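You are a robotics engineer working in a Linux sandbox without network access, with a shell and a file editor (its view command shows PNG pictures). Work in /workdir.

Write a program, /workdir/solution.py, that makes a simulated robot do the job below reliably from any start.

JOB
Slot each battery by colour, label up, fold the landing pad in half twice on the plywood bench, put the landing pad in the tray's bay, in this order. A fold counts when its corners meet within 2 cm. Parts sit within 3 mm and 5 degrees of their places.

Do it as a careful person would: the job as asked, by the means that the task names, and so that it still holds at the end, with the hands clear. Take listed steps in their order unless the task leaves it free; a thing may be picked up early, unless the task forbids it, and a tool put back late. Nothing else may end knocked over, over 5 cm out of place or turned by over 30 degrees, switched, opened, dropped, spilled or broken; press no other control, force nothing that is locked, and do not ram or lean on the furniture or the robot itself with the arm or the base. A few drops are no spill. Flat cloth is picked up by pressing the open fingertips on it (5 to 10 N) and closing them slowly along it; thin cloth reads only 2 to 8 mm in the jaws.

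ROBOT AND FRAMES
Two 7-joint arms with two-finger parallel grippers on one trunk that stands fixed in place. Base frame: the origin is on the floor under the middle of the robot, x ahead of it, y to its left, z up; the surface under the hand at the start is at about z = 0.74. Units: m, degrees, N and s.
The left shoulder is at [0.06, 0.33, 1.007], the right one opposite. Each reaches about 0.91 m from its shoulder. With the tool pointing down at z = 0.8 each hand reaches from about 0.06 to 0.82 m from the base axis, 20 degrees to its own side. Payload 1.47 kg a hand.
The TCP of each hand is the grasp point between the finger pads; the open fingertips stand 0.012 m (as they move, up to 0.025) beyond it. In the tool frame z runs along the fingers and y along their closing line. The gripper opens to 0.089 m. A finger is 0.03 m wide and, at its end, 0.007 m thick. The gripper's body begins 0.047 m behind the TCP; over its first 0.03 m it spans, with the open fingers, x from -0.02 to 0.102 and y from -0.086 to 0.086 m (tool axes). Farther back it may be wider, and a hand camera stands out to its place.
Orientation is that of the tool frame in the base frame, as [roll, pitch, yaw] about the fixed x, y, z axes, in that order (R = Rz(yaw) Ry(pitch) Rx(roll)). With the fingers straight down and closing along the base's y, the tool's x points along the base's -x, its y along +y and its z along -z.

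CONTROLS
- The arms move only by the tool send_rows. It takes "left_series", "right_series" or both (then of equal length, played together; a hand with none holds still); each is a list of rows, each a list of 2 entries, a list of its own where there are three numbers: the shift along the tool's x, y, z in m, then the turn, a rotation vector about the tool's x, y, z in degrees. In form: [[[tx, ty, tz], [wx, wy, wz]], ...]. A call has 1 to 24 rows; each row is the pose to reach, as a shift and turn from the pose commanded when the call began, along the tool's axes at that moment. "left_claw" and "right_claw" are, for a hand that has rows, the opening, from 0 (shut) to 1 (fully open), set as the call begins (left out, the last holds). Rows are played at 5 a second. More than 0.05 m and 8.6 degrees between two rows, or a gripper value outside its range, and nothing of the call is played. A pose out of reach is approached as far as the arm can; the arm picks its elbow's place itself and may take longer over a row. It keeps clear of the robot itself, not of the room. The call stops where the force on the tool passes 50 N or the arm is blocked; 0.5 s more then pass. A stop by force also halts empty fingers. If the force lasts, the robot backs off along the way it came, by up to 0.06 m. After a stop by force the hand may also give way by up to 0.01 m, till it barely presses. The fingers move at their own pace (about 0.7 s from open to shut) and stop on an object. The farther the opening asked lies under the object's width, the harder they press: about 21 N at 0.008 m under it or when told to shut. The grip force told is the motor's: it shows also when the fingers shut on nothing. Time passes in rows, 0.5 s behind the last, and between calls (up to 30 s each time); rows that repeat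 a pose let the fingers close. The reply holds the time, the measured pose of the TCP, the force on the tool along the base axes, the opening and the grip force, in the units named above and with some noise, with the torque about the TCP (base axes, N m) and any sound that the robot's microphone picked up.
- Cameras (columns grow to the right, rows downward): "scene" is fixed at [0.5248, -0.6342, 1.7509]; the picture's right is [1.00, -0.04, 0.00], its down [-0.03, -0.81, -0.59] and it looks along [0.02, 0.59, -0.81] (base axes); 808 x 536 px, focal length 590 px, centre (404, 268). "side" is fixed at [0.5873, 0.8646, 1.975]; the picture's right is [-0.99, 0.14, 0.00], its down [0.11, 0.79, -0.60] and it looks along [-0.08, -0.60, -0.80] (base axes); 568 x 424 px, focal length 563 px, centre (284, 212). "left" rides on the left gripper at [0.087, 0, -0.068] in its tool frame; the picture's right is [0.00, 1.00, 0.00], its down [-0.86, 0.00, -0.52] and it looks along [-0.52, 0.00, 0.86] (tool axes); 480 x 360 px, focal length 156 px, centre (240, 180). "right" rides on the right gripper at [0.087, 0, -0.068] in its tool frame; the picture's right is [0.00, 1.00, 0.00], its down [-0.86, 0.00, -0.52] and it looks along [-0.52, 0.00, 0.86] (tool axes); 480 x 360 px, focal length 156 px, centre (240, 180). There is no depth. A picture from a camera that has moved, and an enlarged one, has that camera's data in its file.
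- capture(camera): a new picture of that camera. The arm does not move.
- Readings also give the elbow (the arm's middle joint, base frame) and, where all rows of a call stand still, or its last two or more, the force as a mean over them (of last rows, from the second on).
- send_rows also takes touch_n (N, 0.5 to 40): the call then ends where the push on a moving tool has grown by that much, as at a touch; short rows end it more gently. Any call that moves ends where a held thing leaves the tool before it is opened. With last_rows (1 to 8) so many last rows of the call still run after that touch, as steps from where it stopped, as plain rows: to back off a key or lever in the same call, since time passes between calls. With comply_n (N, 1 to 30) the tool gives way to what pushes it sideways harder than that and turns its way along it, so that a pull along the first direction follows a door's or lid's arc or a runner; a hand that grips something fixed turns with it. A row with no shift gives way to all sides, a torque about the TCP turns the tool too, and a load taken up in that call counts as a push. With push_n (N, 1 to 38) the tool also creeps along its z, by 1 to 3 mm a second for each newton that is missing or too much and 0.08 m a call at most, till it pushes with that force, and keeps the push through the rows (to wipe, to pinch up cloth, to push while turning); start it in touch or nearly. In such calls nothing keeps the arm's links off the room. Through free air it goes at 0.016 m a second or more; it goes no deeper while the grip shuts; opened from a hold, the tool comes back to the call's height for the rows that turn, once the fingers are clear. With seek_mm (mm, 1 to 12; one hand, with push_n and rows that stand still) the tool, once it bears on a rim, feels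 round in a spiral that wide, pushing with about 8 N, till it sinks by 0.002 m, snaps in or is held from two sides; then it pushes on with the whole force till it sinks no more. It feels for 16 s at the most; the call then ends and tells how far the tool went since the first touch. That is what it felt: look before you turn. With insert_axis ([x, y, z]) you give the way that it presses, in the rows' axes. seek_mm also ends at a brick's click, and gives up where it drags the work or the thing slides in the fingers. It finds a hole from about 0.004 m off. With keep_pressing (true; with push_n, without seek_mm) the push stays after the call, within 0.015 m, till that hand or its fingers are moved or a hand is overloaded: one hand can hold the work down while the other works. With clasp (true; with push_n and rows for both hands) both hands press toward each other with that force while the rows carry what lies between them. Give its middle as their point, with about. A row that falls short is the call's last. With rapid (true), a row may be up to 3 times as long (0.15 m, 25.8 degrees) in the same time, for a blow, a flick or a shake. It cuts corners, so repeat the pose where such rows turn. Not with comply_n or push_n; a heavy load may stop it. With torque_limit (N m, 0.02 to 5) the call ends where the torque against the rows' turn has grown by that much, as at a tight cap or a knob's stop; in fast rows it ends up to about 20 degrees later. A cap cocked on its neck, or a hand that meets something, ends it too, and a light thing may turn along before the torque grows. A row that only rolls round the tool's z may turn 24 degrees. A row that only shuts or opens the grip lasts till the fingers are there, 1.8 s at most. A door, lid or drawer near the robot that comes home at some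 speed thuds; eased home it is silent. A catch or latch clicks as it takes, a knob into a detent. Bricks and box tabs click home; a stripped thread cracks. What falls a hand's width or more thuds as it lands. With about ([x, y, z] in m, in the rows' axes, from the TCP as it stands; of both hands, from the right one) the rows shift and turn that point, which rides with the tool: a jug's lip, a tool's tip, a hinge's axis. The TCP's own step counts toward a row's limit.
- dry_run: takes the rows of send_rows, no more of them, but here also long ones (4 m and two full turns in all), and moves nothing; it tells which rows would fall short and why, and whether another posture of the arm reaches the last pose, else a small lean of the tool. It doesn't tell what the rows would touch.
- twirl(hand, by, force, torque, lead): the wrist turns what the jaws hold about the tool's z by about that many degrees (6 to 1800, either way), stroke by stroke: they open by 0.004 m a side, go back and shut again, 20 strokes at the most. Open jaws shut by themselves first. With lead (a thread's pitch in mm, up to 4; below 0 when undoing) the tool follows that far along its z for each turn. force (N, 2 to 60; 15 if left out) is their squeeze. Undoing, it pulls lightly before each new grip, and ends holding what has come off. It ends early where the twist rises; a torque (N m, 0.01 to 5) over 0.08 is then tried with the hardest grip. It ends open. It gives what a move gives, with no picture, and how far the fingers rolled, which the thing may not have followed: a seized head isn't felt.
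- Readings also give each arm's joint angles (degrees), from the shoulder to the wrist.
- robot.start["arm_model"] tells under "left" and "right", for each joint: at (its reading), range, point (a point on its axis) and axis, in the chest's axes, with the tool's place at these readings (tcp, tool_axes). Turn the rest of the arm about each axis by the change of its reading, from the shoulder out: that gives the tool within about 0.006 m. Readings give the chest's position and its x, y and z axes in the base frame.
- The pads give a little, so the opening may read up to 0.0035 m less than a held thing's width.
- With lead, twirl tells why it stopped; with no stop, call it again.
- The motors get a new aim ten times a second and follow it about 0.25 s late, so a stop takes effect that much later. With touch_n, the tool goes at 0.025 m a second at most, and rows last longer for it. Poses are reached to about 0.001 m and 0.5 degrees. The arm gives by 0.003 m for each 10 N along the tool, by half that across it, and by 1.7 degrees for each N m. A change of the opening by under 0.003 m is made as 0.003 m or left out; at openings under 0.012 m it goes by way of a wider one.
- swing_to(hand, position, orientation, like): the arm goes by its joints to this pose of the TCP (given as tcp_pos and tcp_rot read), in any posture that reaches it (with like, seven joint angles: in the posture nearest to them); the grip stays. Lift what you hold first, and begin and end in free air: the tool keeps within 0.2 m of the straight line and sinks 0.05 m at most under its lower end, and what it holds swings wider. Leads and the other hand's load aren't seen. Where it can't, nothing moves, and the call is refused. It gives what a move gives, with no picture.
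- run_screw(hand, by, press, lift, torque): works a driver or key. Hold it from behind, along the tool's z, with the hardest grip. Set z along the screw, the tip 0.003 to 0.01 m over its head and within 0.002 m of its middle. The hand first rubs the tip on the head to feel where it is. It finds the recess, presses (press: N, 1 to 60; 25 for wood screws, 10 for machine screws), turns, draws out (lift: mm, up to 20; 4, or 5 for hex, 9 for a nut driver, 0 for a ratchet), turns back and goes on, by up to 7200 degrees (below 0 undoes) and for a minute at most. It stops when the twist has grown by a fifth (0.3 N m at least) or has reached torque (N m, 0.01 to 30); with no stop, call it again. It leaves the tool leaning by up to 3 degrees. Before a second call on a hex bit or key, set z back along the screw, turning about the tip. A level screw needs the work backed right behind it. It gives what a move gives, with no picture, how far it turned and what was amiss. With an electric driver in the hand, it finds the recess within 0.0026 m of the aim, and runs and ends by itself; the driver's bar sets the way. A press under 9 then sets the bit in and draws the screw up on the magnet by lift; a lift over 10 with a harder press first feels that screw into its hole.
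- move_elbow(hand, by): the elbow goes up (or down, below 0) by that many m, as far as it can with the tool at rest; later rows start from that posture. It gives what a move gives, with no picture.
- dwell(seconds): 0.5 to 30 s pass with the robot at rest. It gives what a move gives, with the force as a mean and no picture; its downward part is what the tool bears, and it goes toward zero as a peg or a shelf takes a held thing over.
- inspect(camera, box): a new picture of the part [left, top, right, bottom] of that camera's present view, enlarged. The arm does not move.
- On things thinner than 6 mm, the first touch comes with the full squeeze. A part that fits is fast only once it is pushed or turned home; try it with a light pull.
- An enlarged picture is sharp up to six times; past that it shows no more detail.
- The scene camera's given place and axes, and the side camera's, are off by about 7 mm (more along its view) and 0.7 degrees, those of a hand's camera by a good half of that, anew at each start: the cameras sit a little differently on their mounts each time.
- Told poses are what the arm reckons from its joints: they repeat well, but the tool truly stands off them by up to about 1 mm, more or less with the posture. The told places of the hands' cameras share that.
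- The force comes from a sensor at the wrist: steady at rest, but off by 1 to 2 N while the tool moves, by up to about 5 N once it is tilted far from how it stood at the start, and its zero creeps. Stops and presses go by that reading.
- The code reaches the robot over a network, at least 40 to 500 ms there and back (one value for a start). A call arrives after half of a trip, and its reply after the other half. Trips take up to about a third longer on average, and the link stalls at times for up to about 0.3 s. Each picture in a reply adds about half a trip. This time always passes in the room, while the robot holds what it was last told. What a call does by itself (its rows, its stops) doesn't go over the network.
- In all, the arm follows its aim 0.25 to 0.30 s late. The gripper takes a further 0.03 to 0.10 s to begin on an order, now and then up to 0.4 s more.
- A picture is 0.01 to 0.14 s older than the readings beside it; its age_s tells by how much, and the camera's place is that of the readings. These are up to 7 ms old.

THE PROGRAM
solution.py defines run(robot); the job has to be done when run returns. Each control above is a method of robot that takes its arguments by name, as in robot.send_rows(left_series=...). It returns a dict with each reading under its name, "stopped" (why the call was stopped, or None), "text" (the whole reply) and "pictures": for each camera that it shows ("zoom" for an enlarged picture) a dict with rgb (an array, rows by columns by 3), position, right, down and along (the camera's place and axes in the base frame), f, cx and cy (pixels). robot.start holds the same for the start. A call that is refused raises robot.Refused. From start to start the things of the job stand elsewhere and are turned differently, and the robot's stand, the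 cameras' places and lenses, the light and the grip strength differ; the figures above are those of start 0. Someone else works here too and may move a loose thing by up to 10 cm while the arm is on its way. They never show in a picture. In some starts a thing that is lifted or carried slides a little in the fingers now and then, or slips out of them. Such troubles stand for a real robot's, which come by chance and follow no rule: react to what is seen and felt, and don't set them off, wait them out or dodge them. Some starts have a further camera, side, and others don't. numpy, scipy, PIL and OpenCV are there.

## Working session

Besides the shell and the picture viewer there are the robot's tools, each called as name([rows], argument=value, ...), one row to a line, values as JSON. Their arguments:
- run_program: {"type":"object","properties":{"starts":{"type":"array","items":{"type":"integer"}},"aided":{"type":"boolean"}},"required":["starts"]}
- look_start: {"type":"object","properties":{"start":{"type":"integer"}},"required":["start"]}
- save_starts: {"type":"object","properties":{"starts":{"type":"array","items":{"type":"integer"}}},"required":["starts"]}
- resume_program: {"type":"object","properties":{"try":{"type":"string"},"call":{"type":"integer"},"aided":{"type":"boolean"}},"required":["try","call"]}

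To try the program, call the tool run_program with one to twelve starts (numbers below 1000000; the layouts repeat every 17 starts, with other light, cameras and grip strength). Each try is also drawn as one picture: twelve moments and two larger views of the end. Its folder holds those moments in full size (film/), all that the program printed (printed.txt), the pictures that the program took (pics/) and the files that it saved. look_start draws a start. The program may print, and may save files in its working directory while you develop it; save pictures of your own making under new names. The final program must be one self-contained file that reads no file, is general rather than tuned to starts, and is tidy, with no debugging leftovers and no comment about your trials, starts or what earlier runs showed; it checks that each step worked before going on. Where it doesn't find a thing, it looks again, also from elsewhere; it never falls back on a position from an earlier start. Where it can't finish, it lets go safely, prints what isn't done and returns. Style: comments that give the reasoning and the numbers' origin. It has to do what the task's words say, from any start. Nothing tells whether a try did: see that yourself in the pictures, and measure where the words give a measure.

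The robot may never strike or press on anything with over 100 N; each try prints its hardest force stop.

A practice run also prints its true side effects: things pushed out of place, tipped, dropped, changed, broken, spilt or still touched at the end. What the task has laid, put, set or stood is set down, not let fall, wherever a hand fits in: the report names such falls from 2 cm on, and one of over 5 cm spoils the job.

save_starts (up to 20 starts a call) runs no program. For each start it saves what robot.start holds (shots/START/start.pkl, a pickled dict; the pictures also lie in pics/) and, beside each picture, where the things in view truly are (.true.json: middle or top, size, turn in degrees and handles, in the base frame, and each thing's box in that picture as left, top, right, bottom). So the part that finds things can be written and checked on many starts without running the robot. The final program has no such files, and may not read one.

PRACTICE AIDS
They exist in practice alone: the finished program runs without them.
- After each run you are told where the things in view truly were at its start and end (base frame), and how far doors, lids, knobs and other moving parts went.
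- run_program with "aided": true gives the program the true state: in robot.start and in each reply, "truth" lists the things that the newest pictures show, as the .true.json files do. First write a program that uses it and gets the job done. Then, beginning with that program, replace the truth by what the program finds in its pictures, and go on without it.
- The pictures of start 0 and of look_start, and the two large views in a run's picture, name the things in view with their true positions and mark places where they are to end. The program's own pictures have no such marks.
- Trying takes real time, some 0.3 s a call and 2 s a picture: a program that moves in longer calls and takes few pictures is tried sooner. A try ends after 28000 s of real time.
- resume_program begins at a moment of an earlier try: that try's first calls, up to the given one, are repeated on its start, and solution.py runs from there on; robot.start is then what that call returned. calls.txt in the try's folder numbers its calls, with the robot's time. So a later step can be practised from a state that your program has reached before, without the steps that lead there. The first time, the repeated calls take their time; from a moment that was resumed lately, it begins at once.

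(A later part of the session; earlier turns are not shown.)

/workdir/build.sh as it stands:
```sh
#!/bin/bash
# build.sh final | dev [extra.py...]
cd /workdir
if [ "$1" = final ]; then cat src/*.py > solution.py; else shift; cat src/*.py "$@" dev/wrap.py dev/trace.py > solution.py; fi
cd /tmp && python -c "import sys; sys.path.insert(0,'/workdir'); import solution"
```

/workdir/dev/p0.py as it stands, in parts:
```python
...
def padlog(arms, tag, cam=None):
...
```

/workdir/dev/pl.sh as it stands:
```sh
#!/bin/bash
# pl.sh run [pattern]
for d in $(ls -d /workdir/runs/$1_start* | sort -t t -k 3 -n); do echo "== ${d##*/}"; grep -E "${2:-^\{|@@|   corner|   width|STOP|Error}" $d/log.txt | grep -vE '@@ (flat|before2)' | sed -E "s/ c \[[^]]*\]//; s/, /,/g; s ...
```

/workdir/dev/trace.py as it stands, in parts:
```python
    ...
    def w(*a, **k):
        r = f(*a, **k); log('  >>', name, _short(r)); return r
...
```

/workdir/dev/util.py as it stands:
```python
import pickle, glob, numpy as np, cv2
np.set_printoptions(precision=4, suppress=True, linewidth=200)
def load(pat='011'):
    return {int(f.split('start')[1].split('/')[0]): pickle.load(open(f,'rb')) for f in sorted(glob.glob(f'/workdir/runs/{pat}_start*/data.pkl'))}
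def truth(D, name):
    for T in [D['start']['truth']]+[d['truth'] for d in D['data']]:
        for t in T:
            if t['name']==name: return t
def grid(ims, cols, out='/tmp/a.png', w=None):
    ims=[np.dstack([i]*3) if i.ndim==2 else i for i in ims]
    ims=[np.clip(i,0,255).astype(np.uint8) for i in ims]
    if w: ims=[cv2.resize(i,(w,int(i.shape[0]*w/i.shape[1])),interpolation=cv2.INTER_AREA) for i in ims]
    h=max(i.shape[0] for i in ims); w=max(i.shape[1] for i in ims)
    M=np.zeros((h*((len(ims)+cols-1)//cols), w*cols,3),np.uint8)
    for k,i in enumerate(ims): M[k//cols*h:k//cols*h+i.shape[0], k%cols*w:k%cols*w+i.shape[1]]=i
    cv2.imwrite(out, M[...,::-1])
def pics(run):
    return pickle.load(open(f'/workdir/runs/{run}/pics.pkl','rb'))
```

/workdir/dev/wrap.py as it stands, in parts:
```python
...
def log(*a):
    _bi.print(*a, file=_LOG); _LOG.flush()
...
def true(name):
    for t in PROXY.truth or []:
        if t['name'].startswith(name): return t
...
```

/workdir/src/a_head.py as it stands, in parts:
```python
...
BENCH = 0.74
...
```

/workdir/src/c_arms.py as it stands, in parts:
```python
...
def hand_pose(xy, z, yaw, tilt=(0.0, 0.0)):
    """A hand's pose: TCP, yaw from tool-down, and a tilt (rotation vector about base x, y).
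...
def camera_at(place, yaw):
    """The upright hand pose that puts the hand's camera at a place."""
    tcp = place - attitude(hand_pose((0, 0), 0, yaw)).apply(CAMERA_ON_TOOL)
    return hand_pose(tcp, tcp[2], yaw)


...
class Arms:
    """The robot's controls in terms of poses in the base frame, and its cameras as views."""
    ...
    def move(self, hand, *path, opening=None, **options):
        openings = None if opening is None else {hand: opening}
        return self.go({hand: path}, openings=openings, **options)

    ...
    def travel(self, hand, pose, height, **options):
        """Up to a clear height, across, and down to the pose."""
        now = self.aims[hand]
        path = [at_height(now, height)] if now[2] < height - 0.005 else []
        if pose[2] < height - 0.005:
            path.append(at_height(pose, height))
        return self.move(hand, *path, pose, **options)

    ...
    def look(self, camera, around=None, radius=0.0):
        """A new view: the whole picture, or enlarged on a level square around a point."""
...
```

```bash
cd /workdir && ls; ls runs | tail -10; dev/pl.sh 019; ls shots | head -30; python - <<'E'
import json,glob
f=sorted(glob.glob('/workdir/shots/0/*scene.true.json')+glob.glob('/workdir/shots/0/pics/*scene.true.json'))
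print(f)
print(open(f[0]).read()[:3500])
E
```

```text
build.sh
dev
log.txt
pics
runs
shots
solution.py
src
start0
018_start6
018_start9
019_start1
019_start10
019_start14
019_start16
019_start4
019_start5
019_start6
019_start9
== 019_start1
{}
   corner err [ 3.25 -1.25] [3.75 4.75]
   corner err [1.75 0.25] [2.25 1.75]
   widths 0.0024 0.002
@@ hang [[310,315,1092],[309,-8,1089],[316,-26,783],[320,308,779]] open 0.12 top 1.104 d03,d12 313 307 max 460
@@ laid [[519,316,843],[517,-9,839],[353,-26,741],[347,309,741]] open 0.63 top 0.854 d03,d12 200 192 max 394
   corner err [ 3.75 -1.75] [3.75 3.25]
@@ fold1 [[346,308,741],[365,-24,742],[346,-30,741],[349,309,741]] open 0.51 top 0.756 d03,d12 3 20 max 339
   width 0.004
@@ lift2 [[352,295,792],[364,-17,742],[345,-23,741],[361,291,796]] open 0.46 top 0.799 d03,d12 11 20 max 322
@@ over2 [[350,30,772],[363,-18,742],[345,-23,741],[359,36,759]] open 0.25 top 0.785 d03,d12 17 19 max 63
@@ open2 [[349,-24,771],[362,-19,742],[344,-24,741],[361,-21,766]] open 0.25 top 0.771 d03,d12 13 19 max 32
@@ fold2 [[346,-31,758],[362,-19,742],[344,-24,741],[357,-30,754]] open 0.25 top 0.76 d03,d12 12 19 max 26
   width 0.0068
@@ hang3 [[358,13,801],[368,35,811],[360,36,802],[376,7,807]] open 0.09 top 0.966 d03,d12 20 12 max 33
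@@ laid3 [[633,-521,768],[647,-518,748],[642,-521,745],[650,-521,761]] open 0.22 top 0.783 d03,d12 18 7 max 25
@@ stowed [[634,-521,771],[645,-519,747],[640,-522,745],[650,-522,763]] open 0.24 top 0.776 d03,d12 18 6 max 27
== 019_start4
{out2: 0.009,land2: 0.035,stow: corner}
   corner err [ 3.25 -1.75] [2.75 4.25]
   corner err [ 0.25 -0.25] [-0.25  1.25]
   widths 0.0019 0.0019
@@ hang [[311,329,1096],[310,4,1093],[306,-9,780],[313,324,781]] open 0.1 top 1.103 d03,d12 315 313 max 463
@@ laid [[520,328,846],[519,4,843],[348,-8,741],[349,326,741]] open 0.63 top 0.853 d03,d12 201 199 max 392
   corner err [ 1.75 -2.25] [2.75 1.75]
@@ fold1 [[348,326,746],[359,-7,742],[344,-7,741],[349,326,741]] open 0.5 top 0.755 d03,d12 5 15 max 333
   width 0.0045
@@ lift2 [[355,319,785],[358,-5,742],[344,-5,741],[367,318,784]] open 0.46 top 0.795 d03,d12 12 14 max 327
@@ over2 [[352,54,768],[348,-7,741],[344,-5,741],[360,54,756]] open 0.26 top 0.778 d03,d12 14 4 max 67
@@ open2 [[342,-11,757],[345,-6,741],[344,-5,741],[356,-6,757]] open 0.26 top 0.76 d03,d12 15 1 max 20
@@ fold2 [[339,-14,753],[345,-7,741],[344,-5,741],[356,-16,756]] open 0.25 top 0.758 d03,d12 17 2 max 22
   width 0.004
@@ hang3 [[432,81,1056],[434,82,1040],[435,85,1040],[442,88,1051]] open 0.12 top 1.061 d03,d12 13 3 max 17
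@@ laid3 [[635,-526,784],[637,-525,768],[639,-522,767],[646,-519,779]] open 0.18 top 0.789 d03,d12 14 4 max 18
@@ stowed [[625,-527,767],[631,-519,749],[632,-517,748],[638,-526,763]] open 0.2 top 0.784 d03,d12 14 2 max 23
== 019_start5
{w3: 0.045}
   corner err [ 2.25 -2.25] [-0.25  3.75]
   corner err [ 0.75 -0.75] [-0.25 -0.75]
   widths 0.0024 0.0024
@@ hang [[310,349,1092],[311,26,1095],[305,13,780],[334,345,781]] open 0.12 top 1.103 d03,d12 312 315 max 459
@@ laid [[519,349,843],[520,26,845],[349,14,741],[349,348,741]] open 0.64 top 0.854 d03,d12 198 201 max 389
   corner err [ 3.25 -1.75] [3.25 0.75]
@@ fold1 [[352,348,745],[352,15,742],[346,14,741],[349,348,741]] open 0.5 top 0.756 d03,d12 5 6 max 334
   width 0.0043
@@ lift2 [[356,335,791],[350,19,742],[346,17,741],[364,339,782]] open 0.46 top 0.8 d03,d12 13 5 max 325
@@ over2 [[343,66,765],[349,18,742],[346,17,741],[353,72,745]] open 0.25 top 0.778 d03,d12 23 3 max 56
@@ open2 [[343,12,755],[348,18,742],[346,17,741],[351,17,755]] open 0.26 top 0.779 d03,d12 9 2 max 15
@@ fold2 [[342,10,751],[347,18,742],[346,17,741],[349,12,750]] open 0.26 top 0.779 d03,d12 7 2 max 13
   width 0.0088
@@ hang3 [[388,66,741],[377,75,741],[356,73,782],[399,32,808]] open 0.11 top 0.965 d03,d12 76 46 max 83
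@@ laid3 [[720,-433,745],[680,-397,745],[645,-504,745],[656,-480,757]] open 0.23 top 0.788 d03,d12 80 113 max 113
@@ stowed [[720,-434,744],[681,-397,745],[644,-506,745],[656,-484,754]] open 0.25 top 0.793 d03,d12 82 115 max 115
== 019_start6
{w2: 0.035,out2: 0.005,land2: 0.034,w3: 0.07}
   corner err [ 0.25 -3.75] [2.75 2.75]
   corner err [ 0.25 -0.75] [ 1.25 -0.25]
   widths 0.002 0.0025
@@ hang [[310,318,1091],[309,-10,1095],[306,-20,783],[322,313,780]] open 0.11 top 1.107 d03,d12 311 312 max 457
@@ laid [[519,317,842],[520,-9,846],[352,-18,741],[352,316,741]] open 0.63 top 0.858 d03,d12 195 198 max 388
   corner err [ 3.25 -1.25] [1.75 1.25]
@@ fold1 [[353,317,741],[357,-18,743],[350,-18,741],[352,316,741]] open 0.5 top 0.756 d03,d12 1 7 max 335
   width 0.0031
@@ lift2 [[375,309,778],[357,-14,743],[350,-15,741],[393,296,759]] open 0.47 top 0.799 d03,d12 29 7 max 327
@@ over2 [[362,50,771],[353,-17,742],[350,-15,741],[404,49,743]] open 0.25 top 0.777 d03,d12 50 4 max 84
@@ open2 [[352,-20,769],[351,-17,741],[350,-15,741],[408,45,743]] open 0.25 top 0.775 d03,d12 90 2 max 90
@@ fold2 [[354,-21,769],[351,-17,741],[350,-15,741],[409,43,745]] open 0.26 top 0.774 d03,d12 88 2 max 88
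   width 0.0045
@@ hang3 [[355,-2,806],[358,26,807],[367,26,803],[366,-11,823]] open 0.09 top 0.96 d03,d12 22 10 max 42
@@ laid3 [[633,-509,762],[641,-507,745],[643,-501,745],[644,-497,752]] open 0.21 top 0.798 d03,d12 19 6 max 21
@@ stowed [[634,-510,761],[641,-508,745],[643,-502,745],[644,-497,752]] open 0.24 top 0.784 d03,d12 19 6 max 20
== 019_start9
{stow: corner,w3: 0.06,in3: 0.018}
   corner err [ 1.75 -2.25] [3.75 2.25]
   corner err [ 0.25 -0.75] [ 2.25 -0.75]
   widths 0.0024 0.002
@@ hang [[310,353,1092],[309,25,1093],[303,16,781],[325,349,780]] open 0.12 top 1.106 d03,d12 312 312 max 459
@@ laid [[520,353,842],[519,25,845],[350,16,741],[348,350,741]] open 0.63 top 0.858 d03,d12 199 199 max 391
   corner err [ 2.75 -2.25] [2.25 1.75]
@@ fold1 [[350,351,741],[354,16,743],[347,16,741],[348,350,741]] open 0.5 top 0.756 d03,d12 2 7 max 335
   width 0.0041
@@ lift2 [[353,337,793],[354,19,743],[346,18,741],[361,334,794]] open 0.46 top 0.8 d03,d12 9 8 max 323
@@ over2 [[345,71,771],[349,17,741],[346,18,741],[356,76,755]] open 0.25 top 0.786 d03,d12 20 3 max 62
@@ open2 [[345,14,762],[347,17,741],[346,18,741],[355,19,753]] open 0.25 top 0.763 d03,d12 14 1 max 21
@@ fold2 [[345,13,762],[347,16,741],[346,18,741],[356,9,753]] open 0.26 top 0.762 d03,d12 15 2 max 22
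   width 0.0048
@@ hang3 [[431,106,1051],[432,108,1033],[437,110,1038],[436,107,1041]] open 0.11 top 1.057 d03,d12 11 7 max 18
@@ laid3 [[641,-474,778],[642,-472,760],[647,-470,765],[646,-473,767]] open 0.2 top 0.783 d03,d12 12 7 max 18
@@ stowed [[628,-470,766],[631,-455,745],[634,-462,749],[641,-472,753]] open 0.21 top 0.782 d03,d12 18 9 max 26
== 019_start10
{out2: 0.004,xm3: -0.02}
   corner err [ 4.75 -2.75] [2.25 4.75]
   corner err [1.75 0.25] [2.25 1.75]
   widths 0.002 0.002
@@ hang [[309,334,1092],[304,9,1088],[297,-11,785],[319,323,779]] open 0.11 top 1.104 d03,d12 313 304 max 462
@@ laid [[518,333,843],[513,9,839],[356,-9,741],[351,325,741]] open 0.62 top 0.855 d03,d12 196 186 max 392
   corner err [ 4.25 -1.25] [5.25 4.25]
@@ fold1 [[349,326,741],[359,-4,742],[348,-14,741],[353,325,741]] open 0.49 top 0.756 d03,d12 4 15 max 340
   width 0.0024
@@ lift2 [[375,319,776],[358,-2,742],[347,-12,741],[392,310,744]] open 0.46 top 0.797 d03,d12 37 15 max 334
@@ over2 [[363,43,781],[358,-3,742],[347,-12,741],[393,84,743]] open 0.26 top 0.79 d03,d12 63 14 max 106
@@ open2 [[360,-15,764],[359,-4,742],[347,-12,741],[395,83,743]] open 0.26 top 0.785 d03,d12 106 14 max 106
@@ fold2 [[360,-15,764],[359,-4,742],[347,-12,741],[401,77,743]] open 0.26 top 0.764 d03,d12 103 14 max 104
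   width 0.0035
@@ hang3 [[350,-5,809],[357,42,804],[358,43,795],[349,1,832]] open 0.1 top 0.964 d03,d12 24 9 max 57
@@ laid3 [[635,-468,754],[648,-469,745],[648,-465,745],[643,-448,752]] open 0.21 top 0.78 d03,d12 22 4 max 23
@@ stowed [[635,-471,753],[649,-472,745],[648,-467,745],[642,-452,752]] open 0.23 top 0.778 d03,d12 20 5 max 22
== 019_start14
{w2: 0.03,out2: 0.005,land2: 0.03,xm3: 0.02}
   corner err [ 4.25 -3.25] [5.25 3.25]
   corner err [ 1.25 -0.25] [-0.75  1.75]
   widths 0.0021 0.0023
@@ hang [[310,377,1093],[310,49,1091],[307,44,779],[313,376,782]] open 0.1 top 1.105 d03,d12 311 312 max 458
@@ laid [[519,376,843],[520,49,841],[347,44,741],[350,378,741]] open 0.63 top 0.855 d03,d12 197 200 max 388
   corner err [ 2.25 -3.25] [0.75 2.25]
@@ fold1 [[348,377,741],[352,44,742],[342,44,741],[350,378,741]] open 0.5 top 0.755 d03,d12 2 10 max 334
   width 0.0021
@@ lift2 [[358,377,778],[353,47,742],[342,47,741],[352,380,741]] open 0.49 top 0.794 d03,d12 38 11 max 333
@@ over2 [[345,99,770],[354,46,741],[342,47,741],[299,231,741]] open 0.32 top 0.774 d03,d12 143 12 max 193
@@ open2 [[347,43,767],[347,44,741],[342,47,741],[298,230,741]] open 0.32 top 0.772 d03,d12 195 6 max 195
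@@ fold2 [[345,40,755],[343,44,741],[342,47,741],[295,223,741]] open 0.32 top 0.769 d03,d12 190 3 max 190
   width 0.0023
@@ hang3 [[390,92,750],[387,104,741],[359,149,762],[350,127,862]] open 0.11 top 0.958 d03,d12 124 57 max 129
@@ laid3 [[686,-502,745],[732,-421,745],[634,-509,745],[632,-393,745]] open 0.26 top 0.798 d03,d12 122 132 max 132
@@ stowed [[685,-501,745],[732,-421,745],[632,-509,745],[634,-390,745]] open 0.28 top 0.796 d03,d12 122 133 max 133
== 019_start16
{stow: corner,w3: 0.089,in3: 0.03}
   corner err [ 4.25 -7.25] [2.75 7.25]
   corner err [ 1.25 -1.25] [2.75 1.25]
   widths 0.002 0.0024
@@ hang [[310,313,1093],[309,-12,1095],[303,-23,780],[319,311,780]] open 0.11 top 1.106 d03,d12 313 315 max 459
@@ laid [[519,313,843],[518,-11,845],[349,-21,741],[350,312,741]] open 0.64 top 0.856 d03,d12 197 199 max 388
   corner err [ 2.25 -3.25] [3.25 2.75]
@@ fold1 [[350,312,742],[356,-22,742],[344,-22,741],[350,312,741]] open 0.5 top 0.756 d03,d12 1 12 max 334
   width 0.0048
@@ lift2 [[354,301,791],[350,-19,742],[344,-19,741],[367,305,777]] open 0.46 top 0.799 d03,d12 20 6 max 327
@@ over2 [[343,25,766],[349,-21,741],[347,-20,741],[356,36,747]] open 0.26 top 0.769 d03,d12 26 2 max 58
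@@ open2 [[348,-25,756],[349,-21,742],[347,-20,741],[356,-19,751]] open 0.26 top 0.759 d03,d12 11 2 max 16
@@ fold2 [[347,-26,754],[348,-21,741],[346,-20,741],[355,-20,750]] open 0.26 top 0.759 d03,d12 11 2 max 14
   width 0.0044
@@ hang3 [[437,64,1056],[438,71,1052],[439,70,1045],[453,81,1066]] open 0.11 top 1.069 d03,d12 25 7 max 28
@@ laid3 [[632,-536,782],[633,-529,780],[634,-530,773],[647,-519,794]] open 0.19 top 0.797 d03,d12 26 7 max 27
@@ stowed [[613,-525,751],[616,-513,751],[618,-507,750],[631,-521,758]] open 0.21 top 0.784 d03,d12 20 6 max 21
0
1
10
11
12
13
14
15
16
2
3
4
5
6
7
8
9
['/workdir/shots/0/pics/000_scene.true.json']
{"time_s": 0.0, "things": [{"name": "green flight pack", "centre": [0.62, -0.113, 0.756], "size": [0.062, 0.034, 0.033], "yaw": -98.0, "tilt": 0, "foot_top_z": [0.74, 0.773], "box": [436, 330, 456, 368]}, {"name": "pink flight pack", "centre": [0.568, -0.027, 0.756], "size": [0.062, 0.034, 0.033], "yaw": -95.0, "tilt": 0, "foot_top_z": [0.74, 0.773], "box": [407, 294, 426, 329]}, {"name": "white flight pack", "centre": [0.541, -0.11, 0.756], "size": [0.062, 0.034, 0.033], "yaw": -74.0, "tilt": 0, "foot_top_z": [0.74, 0.773], "box": [391, 330, 418, 369]}, {"name": "blue flight pack", "centre": [0.662, 0.009, 0.756], "size": [0.062, 0.034, 0.033], "yaw": -113.0, "tilt": 0, "foot_top_z": [0.74, 0.773], "box": [449, 276, 475, 313]}, {"name": "landing pad", "centre": [0.728, 0.26, 0.741], "corners": [[0.539, 0.133, 0.741], [0.864, 0.073, 0.741], [0.898, 0.283, 0.75], [0.603, 0.454, 0.741]], "top_z": 0.752, "own_corners": [[0.603, 0.454, 0.741], [0.539, 0.133, 0.741], [0.864, 0.073, 0.741], [0.789, 0.272, 0.741]], "lies_open": 0.88, "box": [399, 149, 555, 270]}, {"name": "plywood bench", "top": [0.625, -0.225, 0.74], "size": [1.41, 0.8], "yaw":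 -90.0}, {"name": "tray's bay", "top": [0.714, -0.35, 0.744], "size": [0.302, 0.264], "yaw": -90.0}, {"name": "grey field tray", "centre": [0.67, -0.35, 0.758], "size": [0.31, 0.36, 0.036], "yaw": -90.0, "tilt": 0, "foot_top_z": [0.74, 0.776], "box": [378, 380, 615, 536]}]}
```

```bash
cd /workdir && ls runs/019_start1; grep -nE "^#|@@" runs/019_start1/log.txt | sed -n 25,110p | cut -c1-190; cat dev/show.py dev/last.py
```

```text
calls.txt
film
film.png
log.txt
pics
pics.pkl
printed.txt
solution.py
26:#25 inspect {'camera': 'left', 'box': [185, 130, 294, 212]} [look<calibrate<calibrate_left<prelude<DEV]
27:#26 41.3  [calibrate<calibrate_left<prelude<DEV] {} l: [0.5341, -0.1214, 0.8505] [179.9, 0.1, 0.0] F[-0.7, -0.1, -0.1] w0.0888/0.1  
28:#27 capture {'camera': 'left'} [look<calibrate<calibrate_left<prelude<DEV]
29:#28 inspect {'camera': 'left', 'box': [186, 132, 294, 213]} [look<calibrate<calibrate_left<prelude<DEV]
30:#29 45.1  [calibrate<calibrate_left<prelude<DEV] {} l: [0.5338, -0.1222, 0.8503] [180.0, 0.0, 90.1] F[-0.4, -0.1, -0.1] w0.0888/0.1  
31:#30 capture {'camera': 'left'} [look<calibrate<calibrate_left<prelude<DEV]
32:#31 inspect {'camera': 'left', 'box': [184, 131, 293, 213]} [look<calibrate<calibrate_left<prelude<DEV]
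33:#32 51.1  [park<calibrate_left<prelude<DEV] {} l: [0.3797, 0.3842, 0.9858] [-179.9, 0.1, -69.5] F[-0.4, -0.3, 0.3] w0.0888/0.1  
34:#33 52.4  [park<calibrate_left<prelude<DEV] {} l: [0.3598, 0.4504, 0.9994] [-179.7, -0.3, -89.8] F[-0.2, -0.5, -0.3] w0.0888/0.1  
36:#34 56.1  [near_corners<fold1<DEV] {'left_claw': 1.0} l: [0.5929, 0.1999, 1.0515] [180.0, 0.0, 0.2] F[-0.2, 0.1, 0.2] w0.0888/0.0  
37:#35 capture {'camera': 'left'} [look<near_corners<fold1<DEV]
38:@@ flat [[469, 334, 741], [428, 10, 741], [757, -26, 741], [668, 167, 741]] open 0.88 top 0.752 c [0.607, 0.151, 0.741] d03,d12 260 331 max 461
40:#36 60.6  [follow<near_corners<fold1<DEV] {} l: [0.4727, 0.3371, 0.8698] [179.8, -0.2, -97.2] F[-0.3, 0.1, -0.1] w0.0888/0.1 r: [0.432, 0.0092, 0.8706] [-179.8, -0.3, 82.6] F[0.2, -0.3, -
41:#37 capture {'camera': 'left'} [look<<genexpr><near_corners<fold1<DEV]
42:#38 inspect {'camera': 'left', 'box': [184, 110, 290, 189]} [look<<genexpr><near_corners<fold1<DEV]
43:#39 capture {'camera': 'right'} [look<<genexpr><near_corners<fold1<DEV]
44:#40 inspect {'camera': 'right', 'box': [178, 110, 284, 190]} [look<<genexpr><near_corners<fold1<DEV]
46:#41 63.6  [fold1<DEV] {'left_claw': 0.45, 'right_claw': 0.45} l: [0.4842, 0.3188, 0.8597] [179.9, 0.0, -97.0] F[-0.2, 0.0, 0.0] w0.0404/0.0 r: [0.4476, 0.0238, 0.8602] [-179.8, 0.1, 82.6]
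47:#42 65.3  [pinch<fold1<DEV] {'left_claw': 0.45, 'right_claw': 0.45} l: [0.4841, 0.3189, 0.7692] [179.9, 0.0, -97.1] F[-0.3, 0.0, 0.1] w0.0404/0.0 r: [0.4468, 0.0247, 0.7701] [179.9, 0.0, 
48:#43 66.6  [pinch<fold1<DEV] {'push_n': 7, 'left_claw': 0.45, 'right_claw': 0.45} l: [0.486, 0.3185, 0.7644] [-179.6, 0.0, -97.0] F[0.5, 0.0, 5.3] w0.0408/0.6 r: [0.4482, 0.0244, 0.7649] [
49:#44 68.1  [pinch<fold1<DEV] {'push_n': 7, 'left_claw': 0.35, 'right_claw': 0.35} l: [0.4862, 0.3183, 0.7657] [-179.4, 0.2, -97.0] F[0.1, 0.1, 7.0] w0.0312/0.3 r: [0.4488, 0.025, 0.7657] [
50:#45 69.5  [pinch<fold1<DEV] {'push_n': 7, 'left_claw': 0.25, 'right_claw': 0.25} l: [0.4875, 0.3185, 0.766] [-179.1, -0.1, -97.0] F[1.6, 0.0, 8.1] w0.0192/1.2 r: [0.4492, 0.025, 0.7665] [
51:#46 70.9  [pinch<fold1<DEV] {'push_n': 7, 'left_claw': 0.16, 'right_claw': 0.16} l: [0.4866, 0.3179, 0.7661] [-179.5, 0.0, -97.2] F[1.6, -0.6, 8.0] w0.0108/0.2 r: [0.4487, 0.0248, 0.7665]
52:#47 72.2  [pinch<fold1<DEV] {'push_n': 7, 'left_claw': 0.0, 'right_claw': 0.0} l: [0.4844, 0.3182, 0.7657] [179.9, -0.1, -97.2] F[0.2, -0.3, 6.5] w0.0024/7.7 r: [0.4475, 0.0253, 0.7659] [
53:#48 73.3  [follow<fold1<DEV] {} l: [0.4824, 0.3189, 0.7954] [179.7, -0.1, -97.2] F[-0.5, 0.1, -0.1] w0.0024/7.4 r: [0.4454, 0.0231, 0.7952] [-179.8, 0.1, 82.9] F[0.1, -0.1, -0.2] w0.002/2
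55:#49 77.0  [follow<fold1<DEV] {} l: [0.31, 0.3016, 1.1167] [179.7, 0.0, -90.3] F[-0.3, -0.2, -0.3] w0.0024/7.2 r: [0.3115, 0.0055, 1.1151] [-179.8, 0.0, 89.9] F[-0.4, -0.2, -0.3] w0.002/27
56:#50 78.7 dwell [fold1<DEV] {'seconds': 1}  
57:#51 capture {'camera': 'left'} [padlog<fold1<DEV]
58:@@ hang [[310, 315, 1092], [309, -8, 1089], [316, -26, 783], [320, 308, 779]] open 0.12 top 1.104 c [0.31, 0.144, 0.942] d03,d12 313 307 max 460
59:#52 84.4  [follow<fold1<DEV] {} l: [0.5359, 0.3021, 0.8684] [179.8, 0.0, -90.3] F[-0.3, 0.1, 0.0] w0.0024/6.9 r: [0.5364, 0.0051, 0.8672] [-179.9, 0.0, 89.9] F[-0.2, -0.1, -0.2] w0.002/28
60:#53 85.4  [follow<fold1<DEV] {} l: [0.5195, 0.3021, 0.8672] [179.7, 0.0, -90.3] F[0.0, 0.1, 0.0] w0.0024/6.7 r: [0.5196, 0.0042, 0.8659] [-179.9, 0.0, 89.9] F[-0.1, -0.1, -0.1] w0.002/27.
61:#54 capture {'camera': 'left'} [look<fold1<DEV]
62:#55 capture {'camera': 'right'} [look<fold1<DEV]
63:@@ laid [[519, 316, 843], [517, -9, 839], [353, -26, 741], [347, 309, 741]] open 0.63 top 0.854 c [0.481, 0.144, 0.763] d03,d12 200 192 max 394
65:#56 88.3  [follow<fold1<DEV] {} l: [0.3668, 0.2939, 0.7829] [179.6, 0.2, -88.9] F[-0.6, 0.1, 0.0] w0.0024/7.3 r: [0.3735, -0.0091, 0.7823] [-179.9, 0.0, 90.7] F[-0.2, -0.3, -0.2] w0.002/2
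66:#57 89.4  [follow<fold1<DEV] {} l: [0.3673, 0.2941, 0.7716] [180.0, -0.1, -89.0] F[0.2, 0.0, 0.1] w0.0024/7.5 r: [0.3738, -0.0088, 0.7717] [-180.0, 0.0, 91.2] F[-0.6, -0.2, 1.9] w0.002/27
67:#58 91.1  [fold1<DEV] {'left_claw': 0.39, 'right_claw': 0.39} l: [0.3673, 0.2942, 0.7717] [-179.9, -0.1, -89.0] F[0.1, 0.2, 0.1] w0.0352/0.2 r: [0.3735, -0.0091, 0.7707] [-180.0, 0.0, 91.
68:#59 93.0  [follow<fold1<DEV] {} l: [0.3675, 0.2938, 0.8792] [-179.8, -0.1, -89.0] F[-0.3, 0.1, 0.1] w0.0352/0.0 r: [0.3735, -0.009, 0.878] [-179.9, 0.0, 91.2] F[-0.3, -0.1, -0.3] w0.0352/
69:#60 capture {'camera': 'right'} [look<fold1<DEV]
70:#61 96.4  [park<fold1<DEV] {} r: [0.3598, -0.451, 0.999] [-180.0, -0.3, 90.0] F[-0.2, -0.3, -0.2] w0.0352/0.0  
71:#62 99.7  [fold1<DEV] {} l: [0.3736, 0.1425, 0.9609] [179.9, 0.1, 0.2] F[-0.2, -0.1, -0.1] w0.0352/0.0  
72:#63 capture {'camera': 'left'} [look<fold1<DEV]
73:#64 inspect {'camera': 'left', 'box': [80, 0, 401, 240]} [look<fold1<DEV]
74:@@ fold1 [[346, 308, 741], [365, -24, 742], [346, -30, 741], [349, 309, 741]] open 0.51 top 0.756 c [0.425, 0.137, 0.742] d03,d12 3 20 max 339
75:#65 102.3  [fold2<DEV] {'left_claw': 0.45} l: [0.4258, 0.2899, 0.7988] [179.9, 0.2, 1.2] F[-0.4, 0.0, 0.1] w0.0404/0.0  
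76:#66 103.4  [pinch<fold2<DEV] {'left_claw': 0.45} l: [0.4263, 0.2893, 0.768] [179.9, 0.1, 1.2] F[0.3, -0.2, -0.1] w0.0404/0.0  
77:#67 105.0  [pinch<fold2<DEV] {'push_n': 7, 'left_claw': 0.45} l: [0.4274, 0.2883, 0.7648] [179.8, -0.2, 0.9] F[-1.7, -1.3, 8.6] w0.0408/1.2  
78:#68 106.5  [pinch<fold2<DEV] {'push_n': 7, 'left_claw': 0.35} l: [0.4277, 0.2842, 0.765] [179.8, -0.1, 0.8] F[-1.0, -1.1, 8.1] w0.0316/0.9  
79:#69 107.9  [pinch<fold2<DEV] {'push_n': 7, 'left_claw': 0.25} l: [0.4277, 0.2799, 0.7656] [-179.8, -0.3, 1.2] F[0.6, -0.3, 6.3] w0.0224/0.7  
80:#70 109.3  [pinch<fold2<DEV] {'push_n': 7, 'left_claw': 0.16} l: [0.428, 0.2771, 0.7655] [-179.6, -0.2, 1.2] F[0.2, 1.9, 7.6] w0.0132/1.0  
81:#71 110.7  [pinch<fold2<DEV] {'push_n': 7, 'left_claw': 0.0} l: [0.4271, 0.2696, 0.7661] [180.0, -0.2, 1.0] F[1.6, 0.5, 4.8] w0.004/27.2  
82:#72 112.0  [fold2<DEV] {} l: [0.4252, 0.2638, 0.8066] [-179.9, 0.2, 0.9] F[-0.3, -0.3, -0.5] w0.004/27.7  
84:#73 capture {'camera': 'left'} [padlog<fold2<DEV]
85:@@ lift2 [[352, 295, 792], [364, -17, 742], [345, -23, 741], [361, 291, 796]] open 0.46 top 0.799 c [0.425, 0.138, 0.749] d03,d12 11 20 max 322
86:#74 115.7  [fold2<DEV] {} l: [0.4302, 0.019, 0.7906] [-179.9, 0.1, 1.0] F[0.1, 0.2, 0.2] w0.004/28.2  
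87:#75 116.8  [fold2<DEV] {} l: [0.4306, 0.0191, 0.777] [-180.0, 0.1, 1.0] F[-0.6, 0.5, 3.3] w0.004/28.3  
88:#76 capture {'camera': 'left'} [padlog<fold2<DEV]
89:@@ over2 [[350, 30, 772], [363, -18, 742], [345, -23, 741], [359, 36, 759]] open 0.25 top 0.785 c [0.426, 0.06, 0.746] d03,d12 17 19 max 63
90:#77 118.7  [fold2<DEV] {'left_claw': 0.34} l: [0.4304, 0.0049, 0.7753] [-179.9, 0.1, 1.0] F[0.1, 0.0, 0.0] w0.03/0.1  
91:#78 capture {'camera': 'left'} [padlog<fold2<DEV]
92:@@ open2 [[349, -24, 771], [362, -19, 742], [344, -24, 741], [361, -21, 766]] open 0.25 top 0.771 c [0.427, 0.055, 0.745] d03,d12 13 19 max 32
93:#79 120.5  [fold2<DEV] {} l: [0.4315, -0.0405, 0.7776] [-179.9, 0.1, 1.0] F[0.1, 0.0, -0.4] w0.03/0.1  
94:#80 122.0  [fold2<DEV] {} l: [0.4315, -0.0409, 0.8687] [-180.0, 0.1, 1.0] F[-0.4, 0.1, -0.5] w0.0296/0.2  
95:#81 123.7  [after2<fold2<DEV] {} l: [0.3826, 0.0612, 0.9306] [180.0, 0.1, 0.1] F[-0.1, 0.0, -0.2] w0.03/0.1  
96:#82 capture {'camera': 'left'} [look<after2<fold2<DEV]
97:#83 inspect {'camera': 'left', 'box': [122, 1, 362, 180]} [look<after2<fold2<DEV]
98:@@ fold2 [[346, -31, 758], [362, -19, 742], [344, -24, 741], [357, -30, 754]] open 0.25 top 0.76 c [0.427, 0.053, 0.744] d03,d12 12 19 max 26
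99:#84 127.5  [park<stow<DEV] {} l: [0.3594, 0.4502, 0.9988] [-179.9, -0.2, -90.2] F[-0.4, 0.2, 0.1] w0.03/0.0  
100:#85 131.8  [stow<DEV] {'right_claw': 0.62} r: [0.4265, 0.116, 0.808] [179.8, 0.2, 0.4] F[0.2, 0.0, -0.3] w0.0552/0.1  
101:#86 133.0  [pinch<stow<DEV] {'right_claw': 0.62} r: [0.4259, 0.1166, 0.7652] [179.8, 0.2, 0.5] F[0.1, -0.2, -0.1] w0.0552/0.0  
102:#87 134.5  [pinch<stow<DEV] {'push_n': 7, 'right_claw': 0.62} r: [0.4268, 0.1176, 0.7639] [179.7, 0.0, 0.4] F[-0.9, -1.0, 7.6] w0.0555/1.9  
103:#88 135.9  [pinch<stow<DEV] {'push_n': 7, 'right_claw': 0.5} r: [0.4276, 0.1126, 0.7654] [180.0, -0.4, 0.7] F[-0.4, -1.3, 8.9] w0.0432/1.7  
104:#89 136.8  [pinch<stow<DEV] {'push_n': 7, 'right_claw': 0.39} r: [0.428, 0.1077, 0.7655] [-179.7, -0.3, 0.7] F[1.0, -0.5, 8.5] w0.0344/2.0  
105:#90 137.7  [pinch<stow<DEV] {'push_n': 7, 'right_claw': 0.27} r: [0.428, 0.1027, 0.7654] [179.9, -0.2, 0.6] F[0.9, 0.1, 7.3] w0.0236/1.1  
106:#91 138.6  [pinch<stow<DEV] {'push_n': 7, 'right_claw': 0.16} r: [0.4276, 0.0991, 0.7671] [-179.4, -0.1, 0.6] F[0.2, 2.0, 7.9] w0.0149/2.3  
107:#92 139.9  [pinch<stow<DEV] {'push_n': 7, 'right_claw': 0.0} r: [0.427, 0.091, 0.7674] [-179.6, -0.3, 0.7] F[-0.3, 2.0, 7.9] w0.008/26.7  
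108:#93 142.8  [stow<DEV] {} r: [0.4269, 0.0181, 0.9603] [179.9, 0.5, 0.2] F[0.2, -0.2, -0.3] w0.0068/23.3  
110:#94 capture {'camera': 'right'} [padlog<stow<DEV]
111:@@ hang3 [[358, 13, 801], [368, 35, 811], [360, 36, 802], [376, 7, 807]] open 0.09 top 0.966 c [0.425, 0.02, 0.887] d03,d12 20 12 max 33
112:#95 capture {'camera': 'scene'} [stow<DEV]
113:#96 148.4  [stow<DEV] {} r: [0.7098, -0.5667, 0.963] [177.2, -7.5, 0.0] F[0.1, 0.0, 0.2] w0.0068/24.3  
114:#97 152.1  [stow<DEV] {} r: [0.7129, -0.3986, 0.778] [179.8, 0.1, -0.2] F[-0.1, -0.2, 0.7] w0.0068/24.2  
115:#98 capture {'camera': 'right'} [padlog<stow<DEV]
116:@@ laid3 [[633, -521, 768], [647, -518, 748], [642, -521, 745], [650, -521, 761]] open 0.22 top 0.783 c [0.713, -0.444, 0.752] d03,d12 18 7 max 25
117:#99 153.8  [stow<DEV] {'right_claw': 0.45} r: [0.7129, -0.3982, 0.7781] [179.9, 0.1, -0.2] F[0.0, -0.3, 0.2] w0.04/0.1  
118:#100 155.5  [stow<DEV] {} r: [0.7131, -0.3975, 0.8664] [179.9, 0.1, -0.2] F[0.0, -0.4, -0.5] w0.04/0.0  
import sys; sys.path.insert(0,'/workdir/dev')
from util import *
# show.py cols run:n,n,n run:n ...
ims=[]
for a in sys.argv[2:]:
    r,ns=a.split(':'); P=pickle.load(open(f'/workdir/runs/{r}/pics.pkl','rb'))
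    for n in (sorted(P) if ns=='all' else map(int,ns.split(','))):
        im=P[n]['pic']['rgb'].copy(); im=cv2.resize(im,(480,int(480*im.shape[0]/im.shape[1])),interpolation=cv2.INTER_AREA); cv2.putText(im,f'{r} #{n}',(3,14),0,0.45,(0,255,255)); ims.append(im)
grid(ims,int(sys.argv[1]))
import sys,glob; sys.path.insert(0,'/workdir/dev')
from util import *
# last.py run cols width idx,idx (negative index among the pictures)
run,cols,w=sys.argv[1],int(sys.argv[2]),int(sys.argv[3]); idx=[int(i) for i in sys.argv[4].split(',')]
ims=[]
for d in sorted(glob.glob(f'/workdir/runs/{run}_start*'),key=lambda d:int(d.split('start')[1])):
    P=pics(d.split('/')[-1]); ks=sorted(P)
    for i in idx:
        im=cv2.resize(P[ks[i]]['pic']['rgb'],(w,w*3//4),interpolation=cv2.INTER_AREA); cv2.putText(im,f"{d.split('start')[1]} #{ks[i]}",(3,14),0,0.45,(0,255,255)); ims.append(im)
grid(ims,cols)
```

```bash
cd /workdir && cat > dev/x4.py <<'E'
def side_look(arms, c):
    # right hand camera from the -y side, low
    arms.travel('right', hand_pose((c[0] + 0.03, c[1] - 0.02), 0.80, -270), 0.86, opening=0.089)
    arms.look('right', np.r_[c, BENCH + 0.01], 0.06)
def pat(arms, hand, xy, yaw, force=4):
    arms.travel(hand, hand_pose(xy, 0.80, yaw), 0.84, opening=0)
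    arms.move(hand, hand_pose(xy, 0.766, yaw), step=0.006, touch_n=force)
    padlog(arms, 'patting', hand)
    arms.move(hand, hand_pose(xy, 0.84, yaw), step=0.01)
    padlog(arms, 'patted', hand)
def DEV(robot):
    arms = Arms(robot)
    C = padlog(arms, 'start', 'left')
    arms.look('scene', np.r_[C[0, :2] + (0.06, 0.06), BENCH], 0.1)
    c = C[:, :2].mean(axis=0)
    pat(arms, 'left', c + (0.012, 0.008), 180)
    arms.look('scene', np.r_[C[0, :2] + (0.06, 0.06), BENCH], 0.1)
    arms.move('left', camera_at(np.r_[c + (0.04, 0.04), 0.93], 180))
    arms.look('left', np.r_[c + (0.03, 0.03), BENCH], 0.06)
E
./build.sh dev dev/p0.py dev/x4.py
```

```text
(no output)
```

resume_program(try="019_start1", call=83, aided=true)

```text
start 1: the program ran to its end; ended at 135 s after 13 calls; force stops 0; side effects: none; picture: runs/020_start1/film.png
truly, at the start (base frame, m): green flight pack middle [0.621, -0.187, 0.756], turned -103.0 degrees; pink flight pack middle [0.532, -0.118, 0.756], turned -58.0 degrees; white flight pack middle [0.527, -0.215, 0.756], turned -88.0 degrees; blue flight pack middle [0.633, -0.063, 0.756], turned -109.0 degrees; landing pad middle [0.607, 0.151, 0.741], its own corners [[0.469, 0.334, 0.741], [0.428, 0.01, 0.741], [0.757, -0.026, 0.741], [0.668, 0.167, 0.741]], 88% lying open; plywood bench top [0.625, -0.325, 0.74], turned -90.0 degrees; tray's bay top [0.714, -0.45, 0.744], turned -90.0 degrees; grey field tray middle [0.67, -0.45, 0.758], turned -90.0 degrees
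truly, at the end (base frame, m): green flight pack middle [0.621, -0.187, 0.756], turned -103.0 degrees; pink flight pack middle [0.532, -0.118, 0.756], turned -58.0 degrees; white flight pack middle [0.527, -0.215, 0.756], turned -88.0 degrees; blue flight pack middle [0.633, -0.063, 0.756], turned -109.0 degrees; landing pad middle [0.427, 0.053, 0.744], its own corners [[0.345, -0.032, 0.748], [0.361, -0.02, 0.742], [0.344, -0.024, 0.741], [0.357, -0.03, 0.747]], 26% lying open; plywood bench top [0.625, -0.325, 0.74], turned -90.0 degrees; tray's bay top [0.714, -0.45, 0.744], turned -90.0 degrees; grey field tray middle [0.67, -0.45, 0.758], turned -90.0 degrees
```

```bash
cd /workdir && dev/pl.sh 020; python dev/show.py 3 020_start1:all
```

```text
== 020_start1
@@ start [[346,-31,758],[362,-19,742],[344,-24,741],[357,-30,754]] open 0.25 top 0.76 d03,d12 12 19 max 26
@@ patting [[344,-31,741],[361,-20,741],[344,-24,740],[356,-30,742]] open 0.26 top 0.76 d03,d12 12 17 max 20
@@ patted [[345,-32,748],[361,-20,742],[344,-24,741],[357,-30,747]] open 0.26 top 0.76 d03,d12 12 17 max 21
```

View /tmp/a.png

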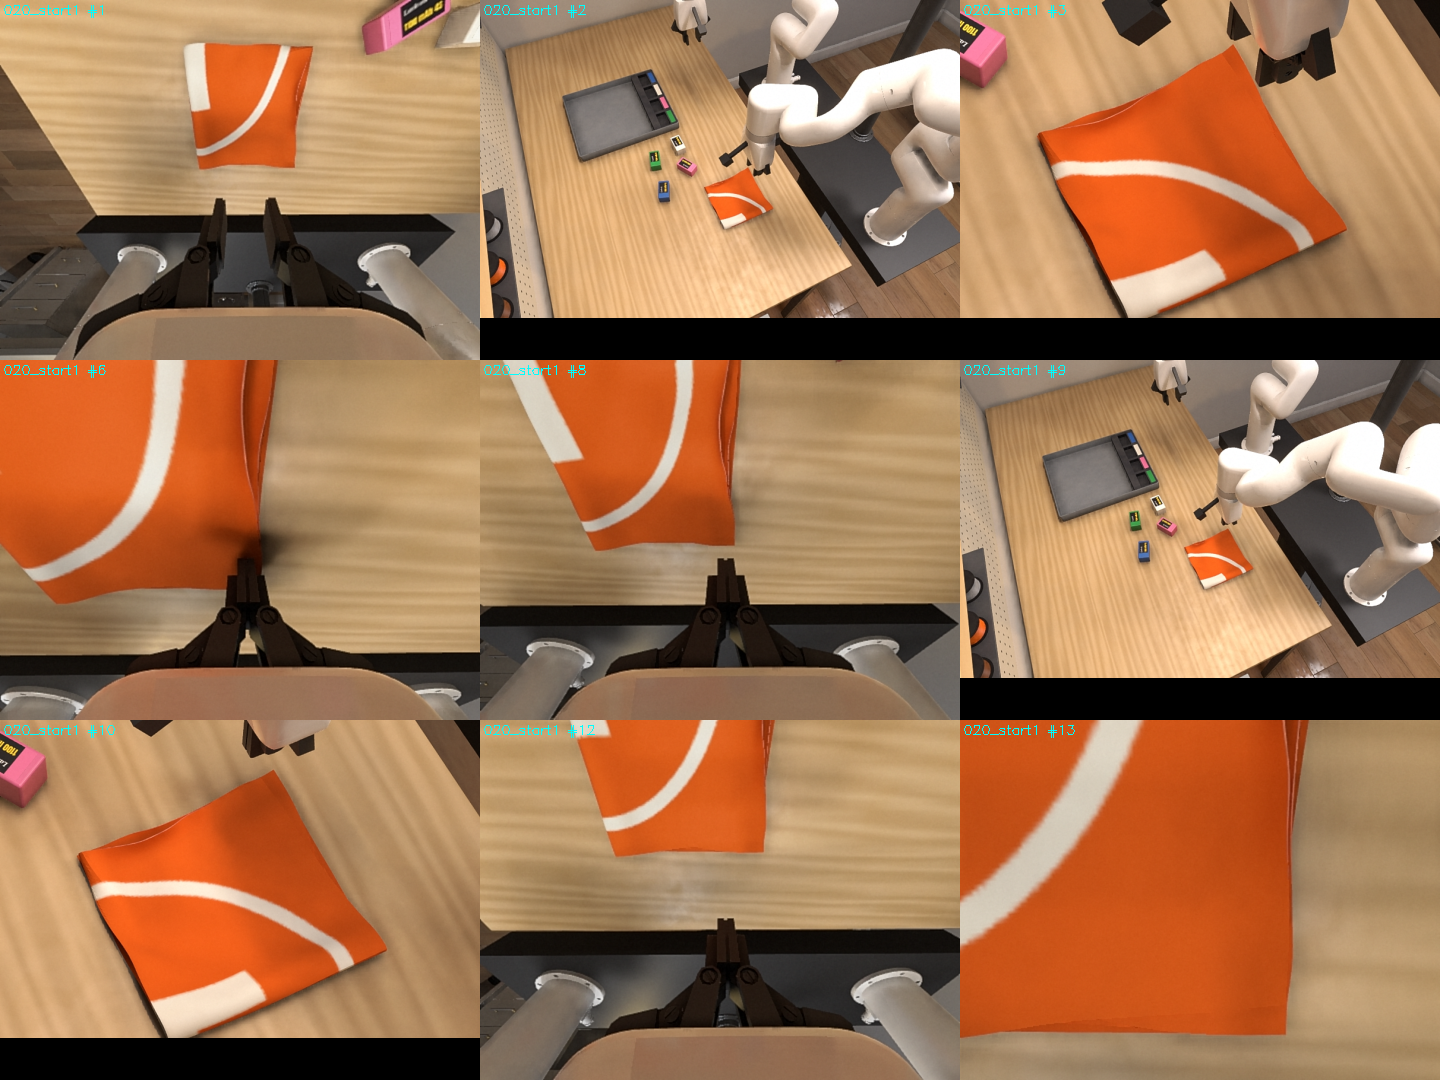

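```bash
cd /workdir && for d in runs/01[6-9]_start*; do python - "$d" <<'E'
import sys,re
d=sys.argv[1]; L=open(d+'/log.txt').read().split('\n')
out=[d[5:],L[0][:70]]
for tag in ('pinch<fold2<','pinch<stow'):
    ws=[re.findall(r' w([\d.]+/[\d.]+)',l)[0] for l in L if tag in l and '_claw\': 0.0}' in l]
    out.append(ws)
out.append([l.split()[-1] for l in L if l.startswith('   width ')])
out.append([l.split()[1]+':'+l.split()[-1] for l in L if l.startswith('@@ fold2') or l.startswith('@@ stowed')])
if out[2]: print(*out)
E
done; python - <<'E'
import json,numpy as np
for s in range(17):
    T=json.load(open(f'/workdir/shots/{s}/pics/000_scene.true.json'))['things']
    p=[t for t in T if t['name'].startswith('landing')][0]; tr=[t for t in T if t['name'].startswith('grey')][0]
    C=np.array(p['own_corners'])
    print(s,C[0,:2],C[1,:2],C[2,:2],round(np.degrees(np.arctan2(*(C[0]-C[1])[1::-1]))-90),tr['centre'][:2],tr['yaw'],round(np.linalg.norm(C[1,:2]+(0.015,0.014)-(0.06,-0.33)),3))
E
```

```text
016_start1 {'z2': 0.8, 'land2': 0.035, 'open2': 0.06} ['0.0088/3.1'] [] ['0.0027'] ['fold2:88']
016_start3 {'z2': 0.778, 'land2': 0.05, 'iron': 0.08} ['0.0076/16.9'] [] ['0.0027'] ['fold2:145']
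016_start4 {'xm': 0.035, 'w2': 0.05, 'z2': 0.778, 'land2': 0.04, 'iron': 0.07} ['0.004/9.6'] [] ['0.004'] ['fold2:48']
018_start1 {'z2': 0.778, 'land2': 0.05, 'iron': 0.08} ['0.0036/8.6'] [] ['0.0032'] ['fold2:21']
018_start10 {'z2': 0.778, 'land2': 0.05, 'iron': 0.08, 'tilt2': -30, 'sweep1': 0.0 ['0.0035/3.7'] [] ['0.0035'] ['fold2:88']
018_start14 {'w2': 0.075, 'z2': 0.778, 'land2': 0.063, 'iron': 0.1, 'shift1': -0.0 ['0.0048/5.0'] [] ['0.0027'] ['fold2:84']
018_start16 {'z2': 0.778, 'land2': 0.04, 'iron': 0.08, 'tilt2': 40} ['0.0075/22.7'] [] ['0.0075'] ['fold2:96']
018_start4 {'w2': 0.05, 'z2': 0.778, 'land2': 0.04, 'iron': 0.07, 'shift1': -0.00 ['0.008/25.1'] [] ['0.0077'] ['fold2:183']
018_start5 {'xm': 0.06, 'w2': 0.05, 'z2': 0.778, 'land2': 0.04, 'iron': 0.07, 'w1 ['0.0088/27.7'] [] ['0.0084'] ['fold2:260']
018_start6 {'z2': 0.775, 'land2': 0.05, 'iron': 0.08, 'top2': 0.85, 'sweep1': 0.0 ['0.0045/27.9'] [] ['0.0045'] ['fold2:25']
018_start9 {'w2': 0.04, 'z2': 0.778, 'land2': 0.032, 'iron': 0.06, 'w1': 0.04, 'i ['0.0056/4.8'] [] ['0.0052'] ['fold2:14']
019_start1 {} ['0.004/27.2'] ['0.008/26.7'] ['0.004', '0.0068'] ['fold2:26', 'stowed:27']
019_start10 {'out2': 0.004, 'xm3': -0.02} ['0.0035/6.3'] ['0.0048/5.9'] ['0.0024', '0.0035'] ['fold2:104', 'stowed:22']
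019_start14 {'w2': 0.03, 'out2': 0.005, 'land2': 0.03, 'xm3': 0.02} ['0.0021/27.9'] ['0.0023/27.8'] ['0.0021', '0.0023'] ['fold2:190', 'stowed:133']
019_start16 {'stow': 'corner', 'w3': 0.089, 'in3': 0.03} ['0.0048/8.7'] ['0.0044/27.7'] ['0.0048', '0.0044'] ['fold2:14', 'stowed:21']
019_start4 {'out2': 0.009, 'land2': 0.035, 'stow': 'corner'} ['0.0045/6.8'] ['0.004/27.8'] ['0.0045', '0.004'] ['fold2:22', 'stowed:23']
019_start5 {'w3': 0.045} ['0.0043/8.0'] ['0.0092/27.3'] ['0.0043', '0.0088'] ['fold2:13', 'stowed:115']
019_start6 {'w2': 0.035, 'out2': 0.005, 'land2': 0.034, 'w3': 0.07} ['0.0036/4.5'] ['0.0045/27.5'] ['0.0031', '0.0045'] ['fold2:88', 'stowed:20']
019_start9 {'stow': 'corner', 'w3': 0.06, 'in3': 0.018} ['0.0041/24.8'] ['0.0052/4.3'] ['0.0041', '0.0048'] ['fold2:22', 'stowed:26']
0 [0.603 0.454] [0.539 0.133] [0.864 0.073] -11 [0.67, -0.35] -90.0 0.687
1 [0.469 0.334] [0.428 0.01 ] [ 0.757 -0.026] -7 [0.67, -0.45] -90.0 0.522
2 [0.458 0.467] [0.461 0.14 ] [0.791 0.148] 1 [0.67, -0.35] -90.0 0.638Traceback (most recent call last):
  File "<stdin>", line 4, in <module>
IndexError: list index out of range
```

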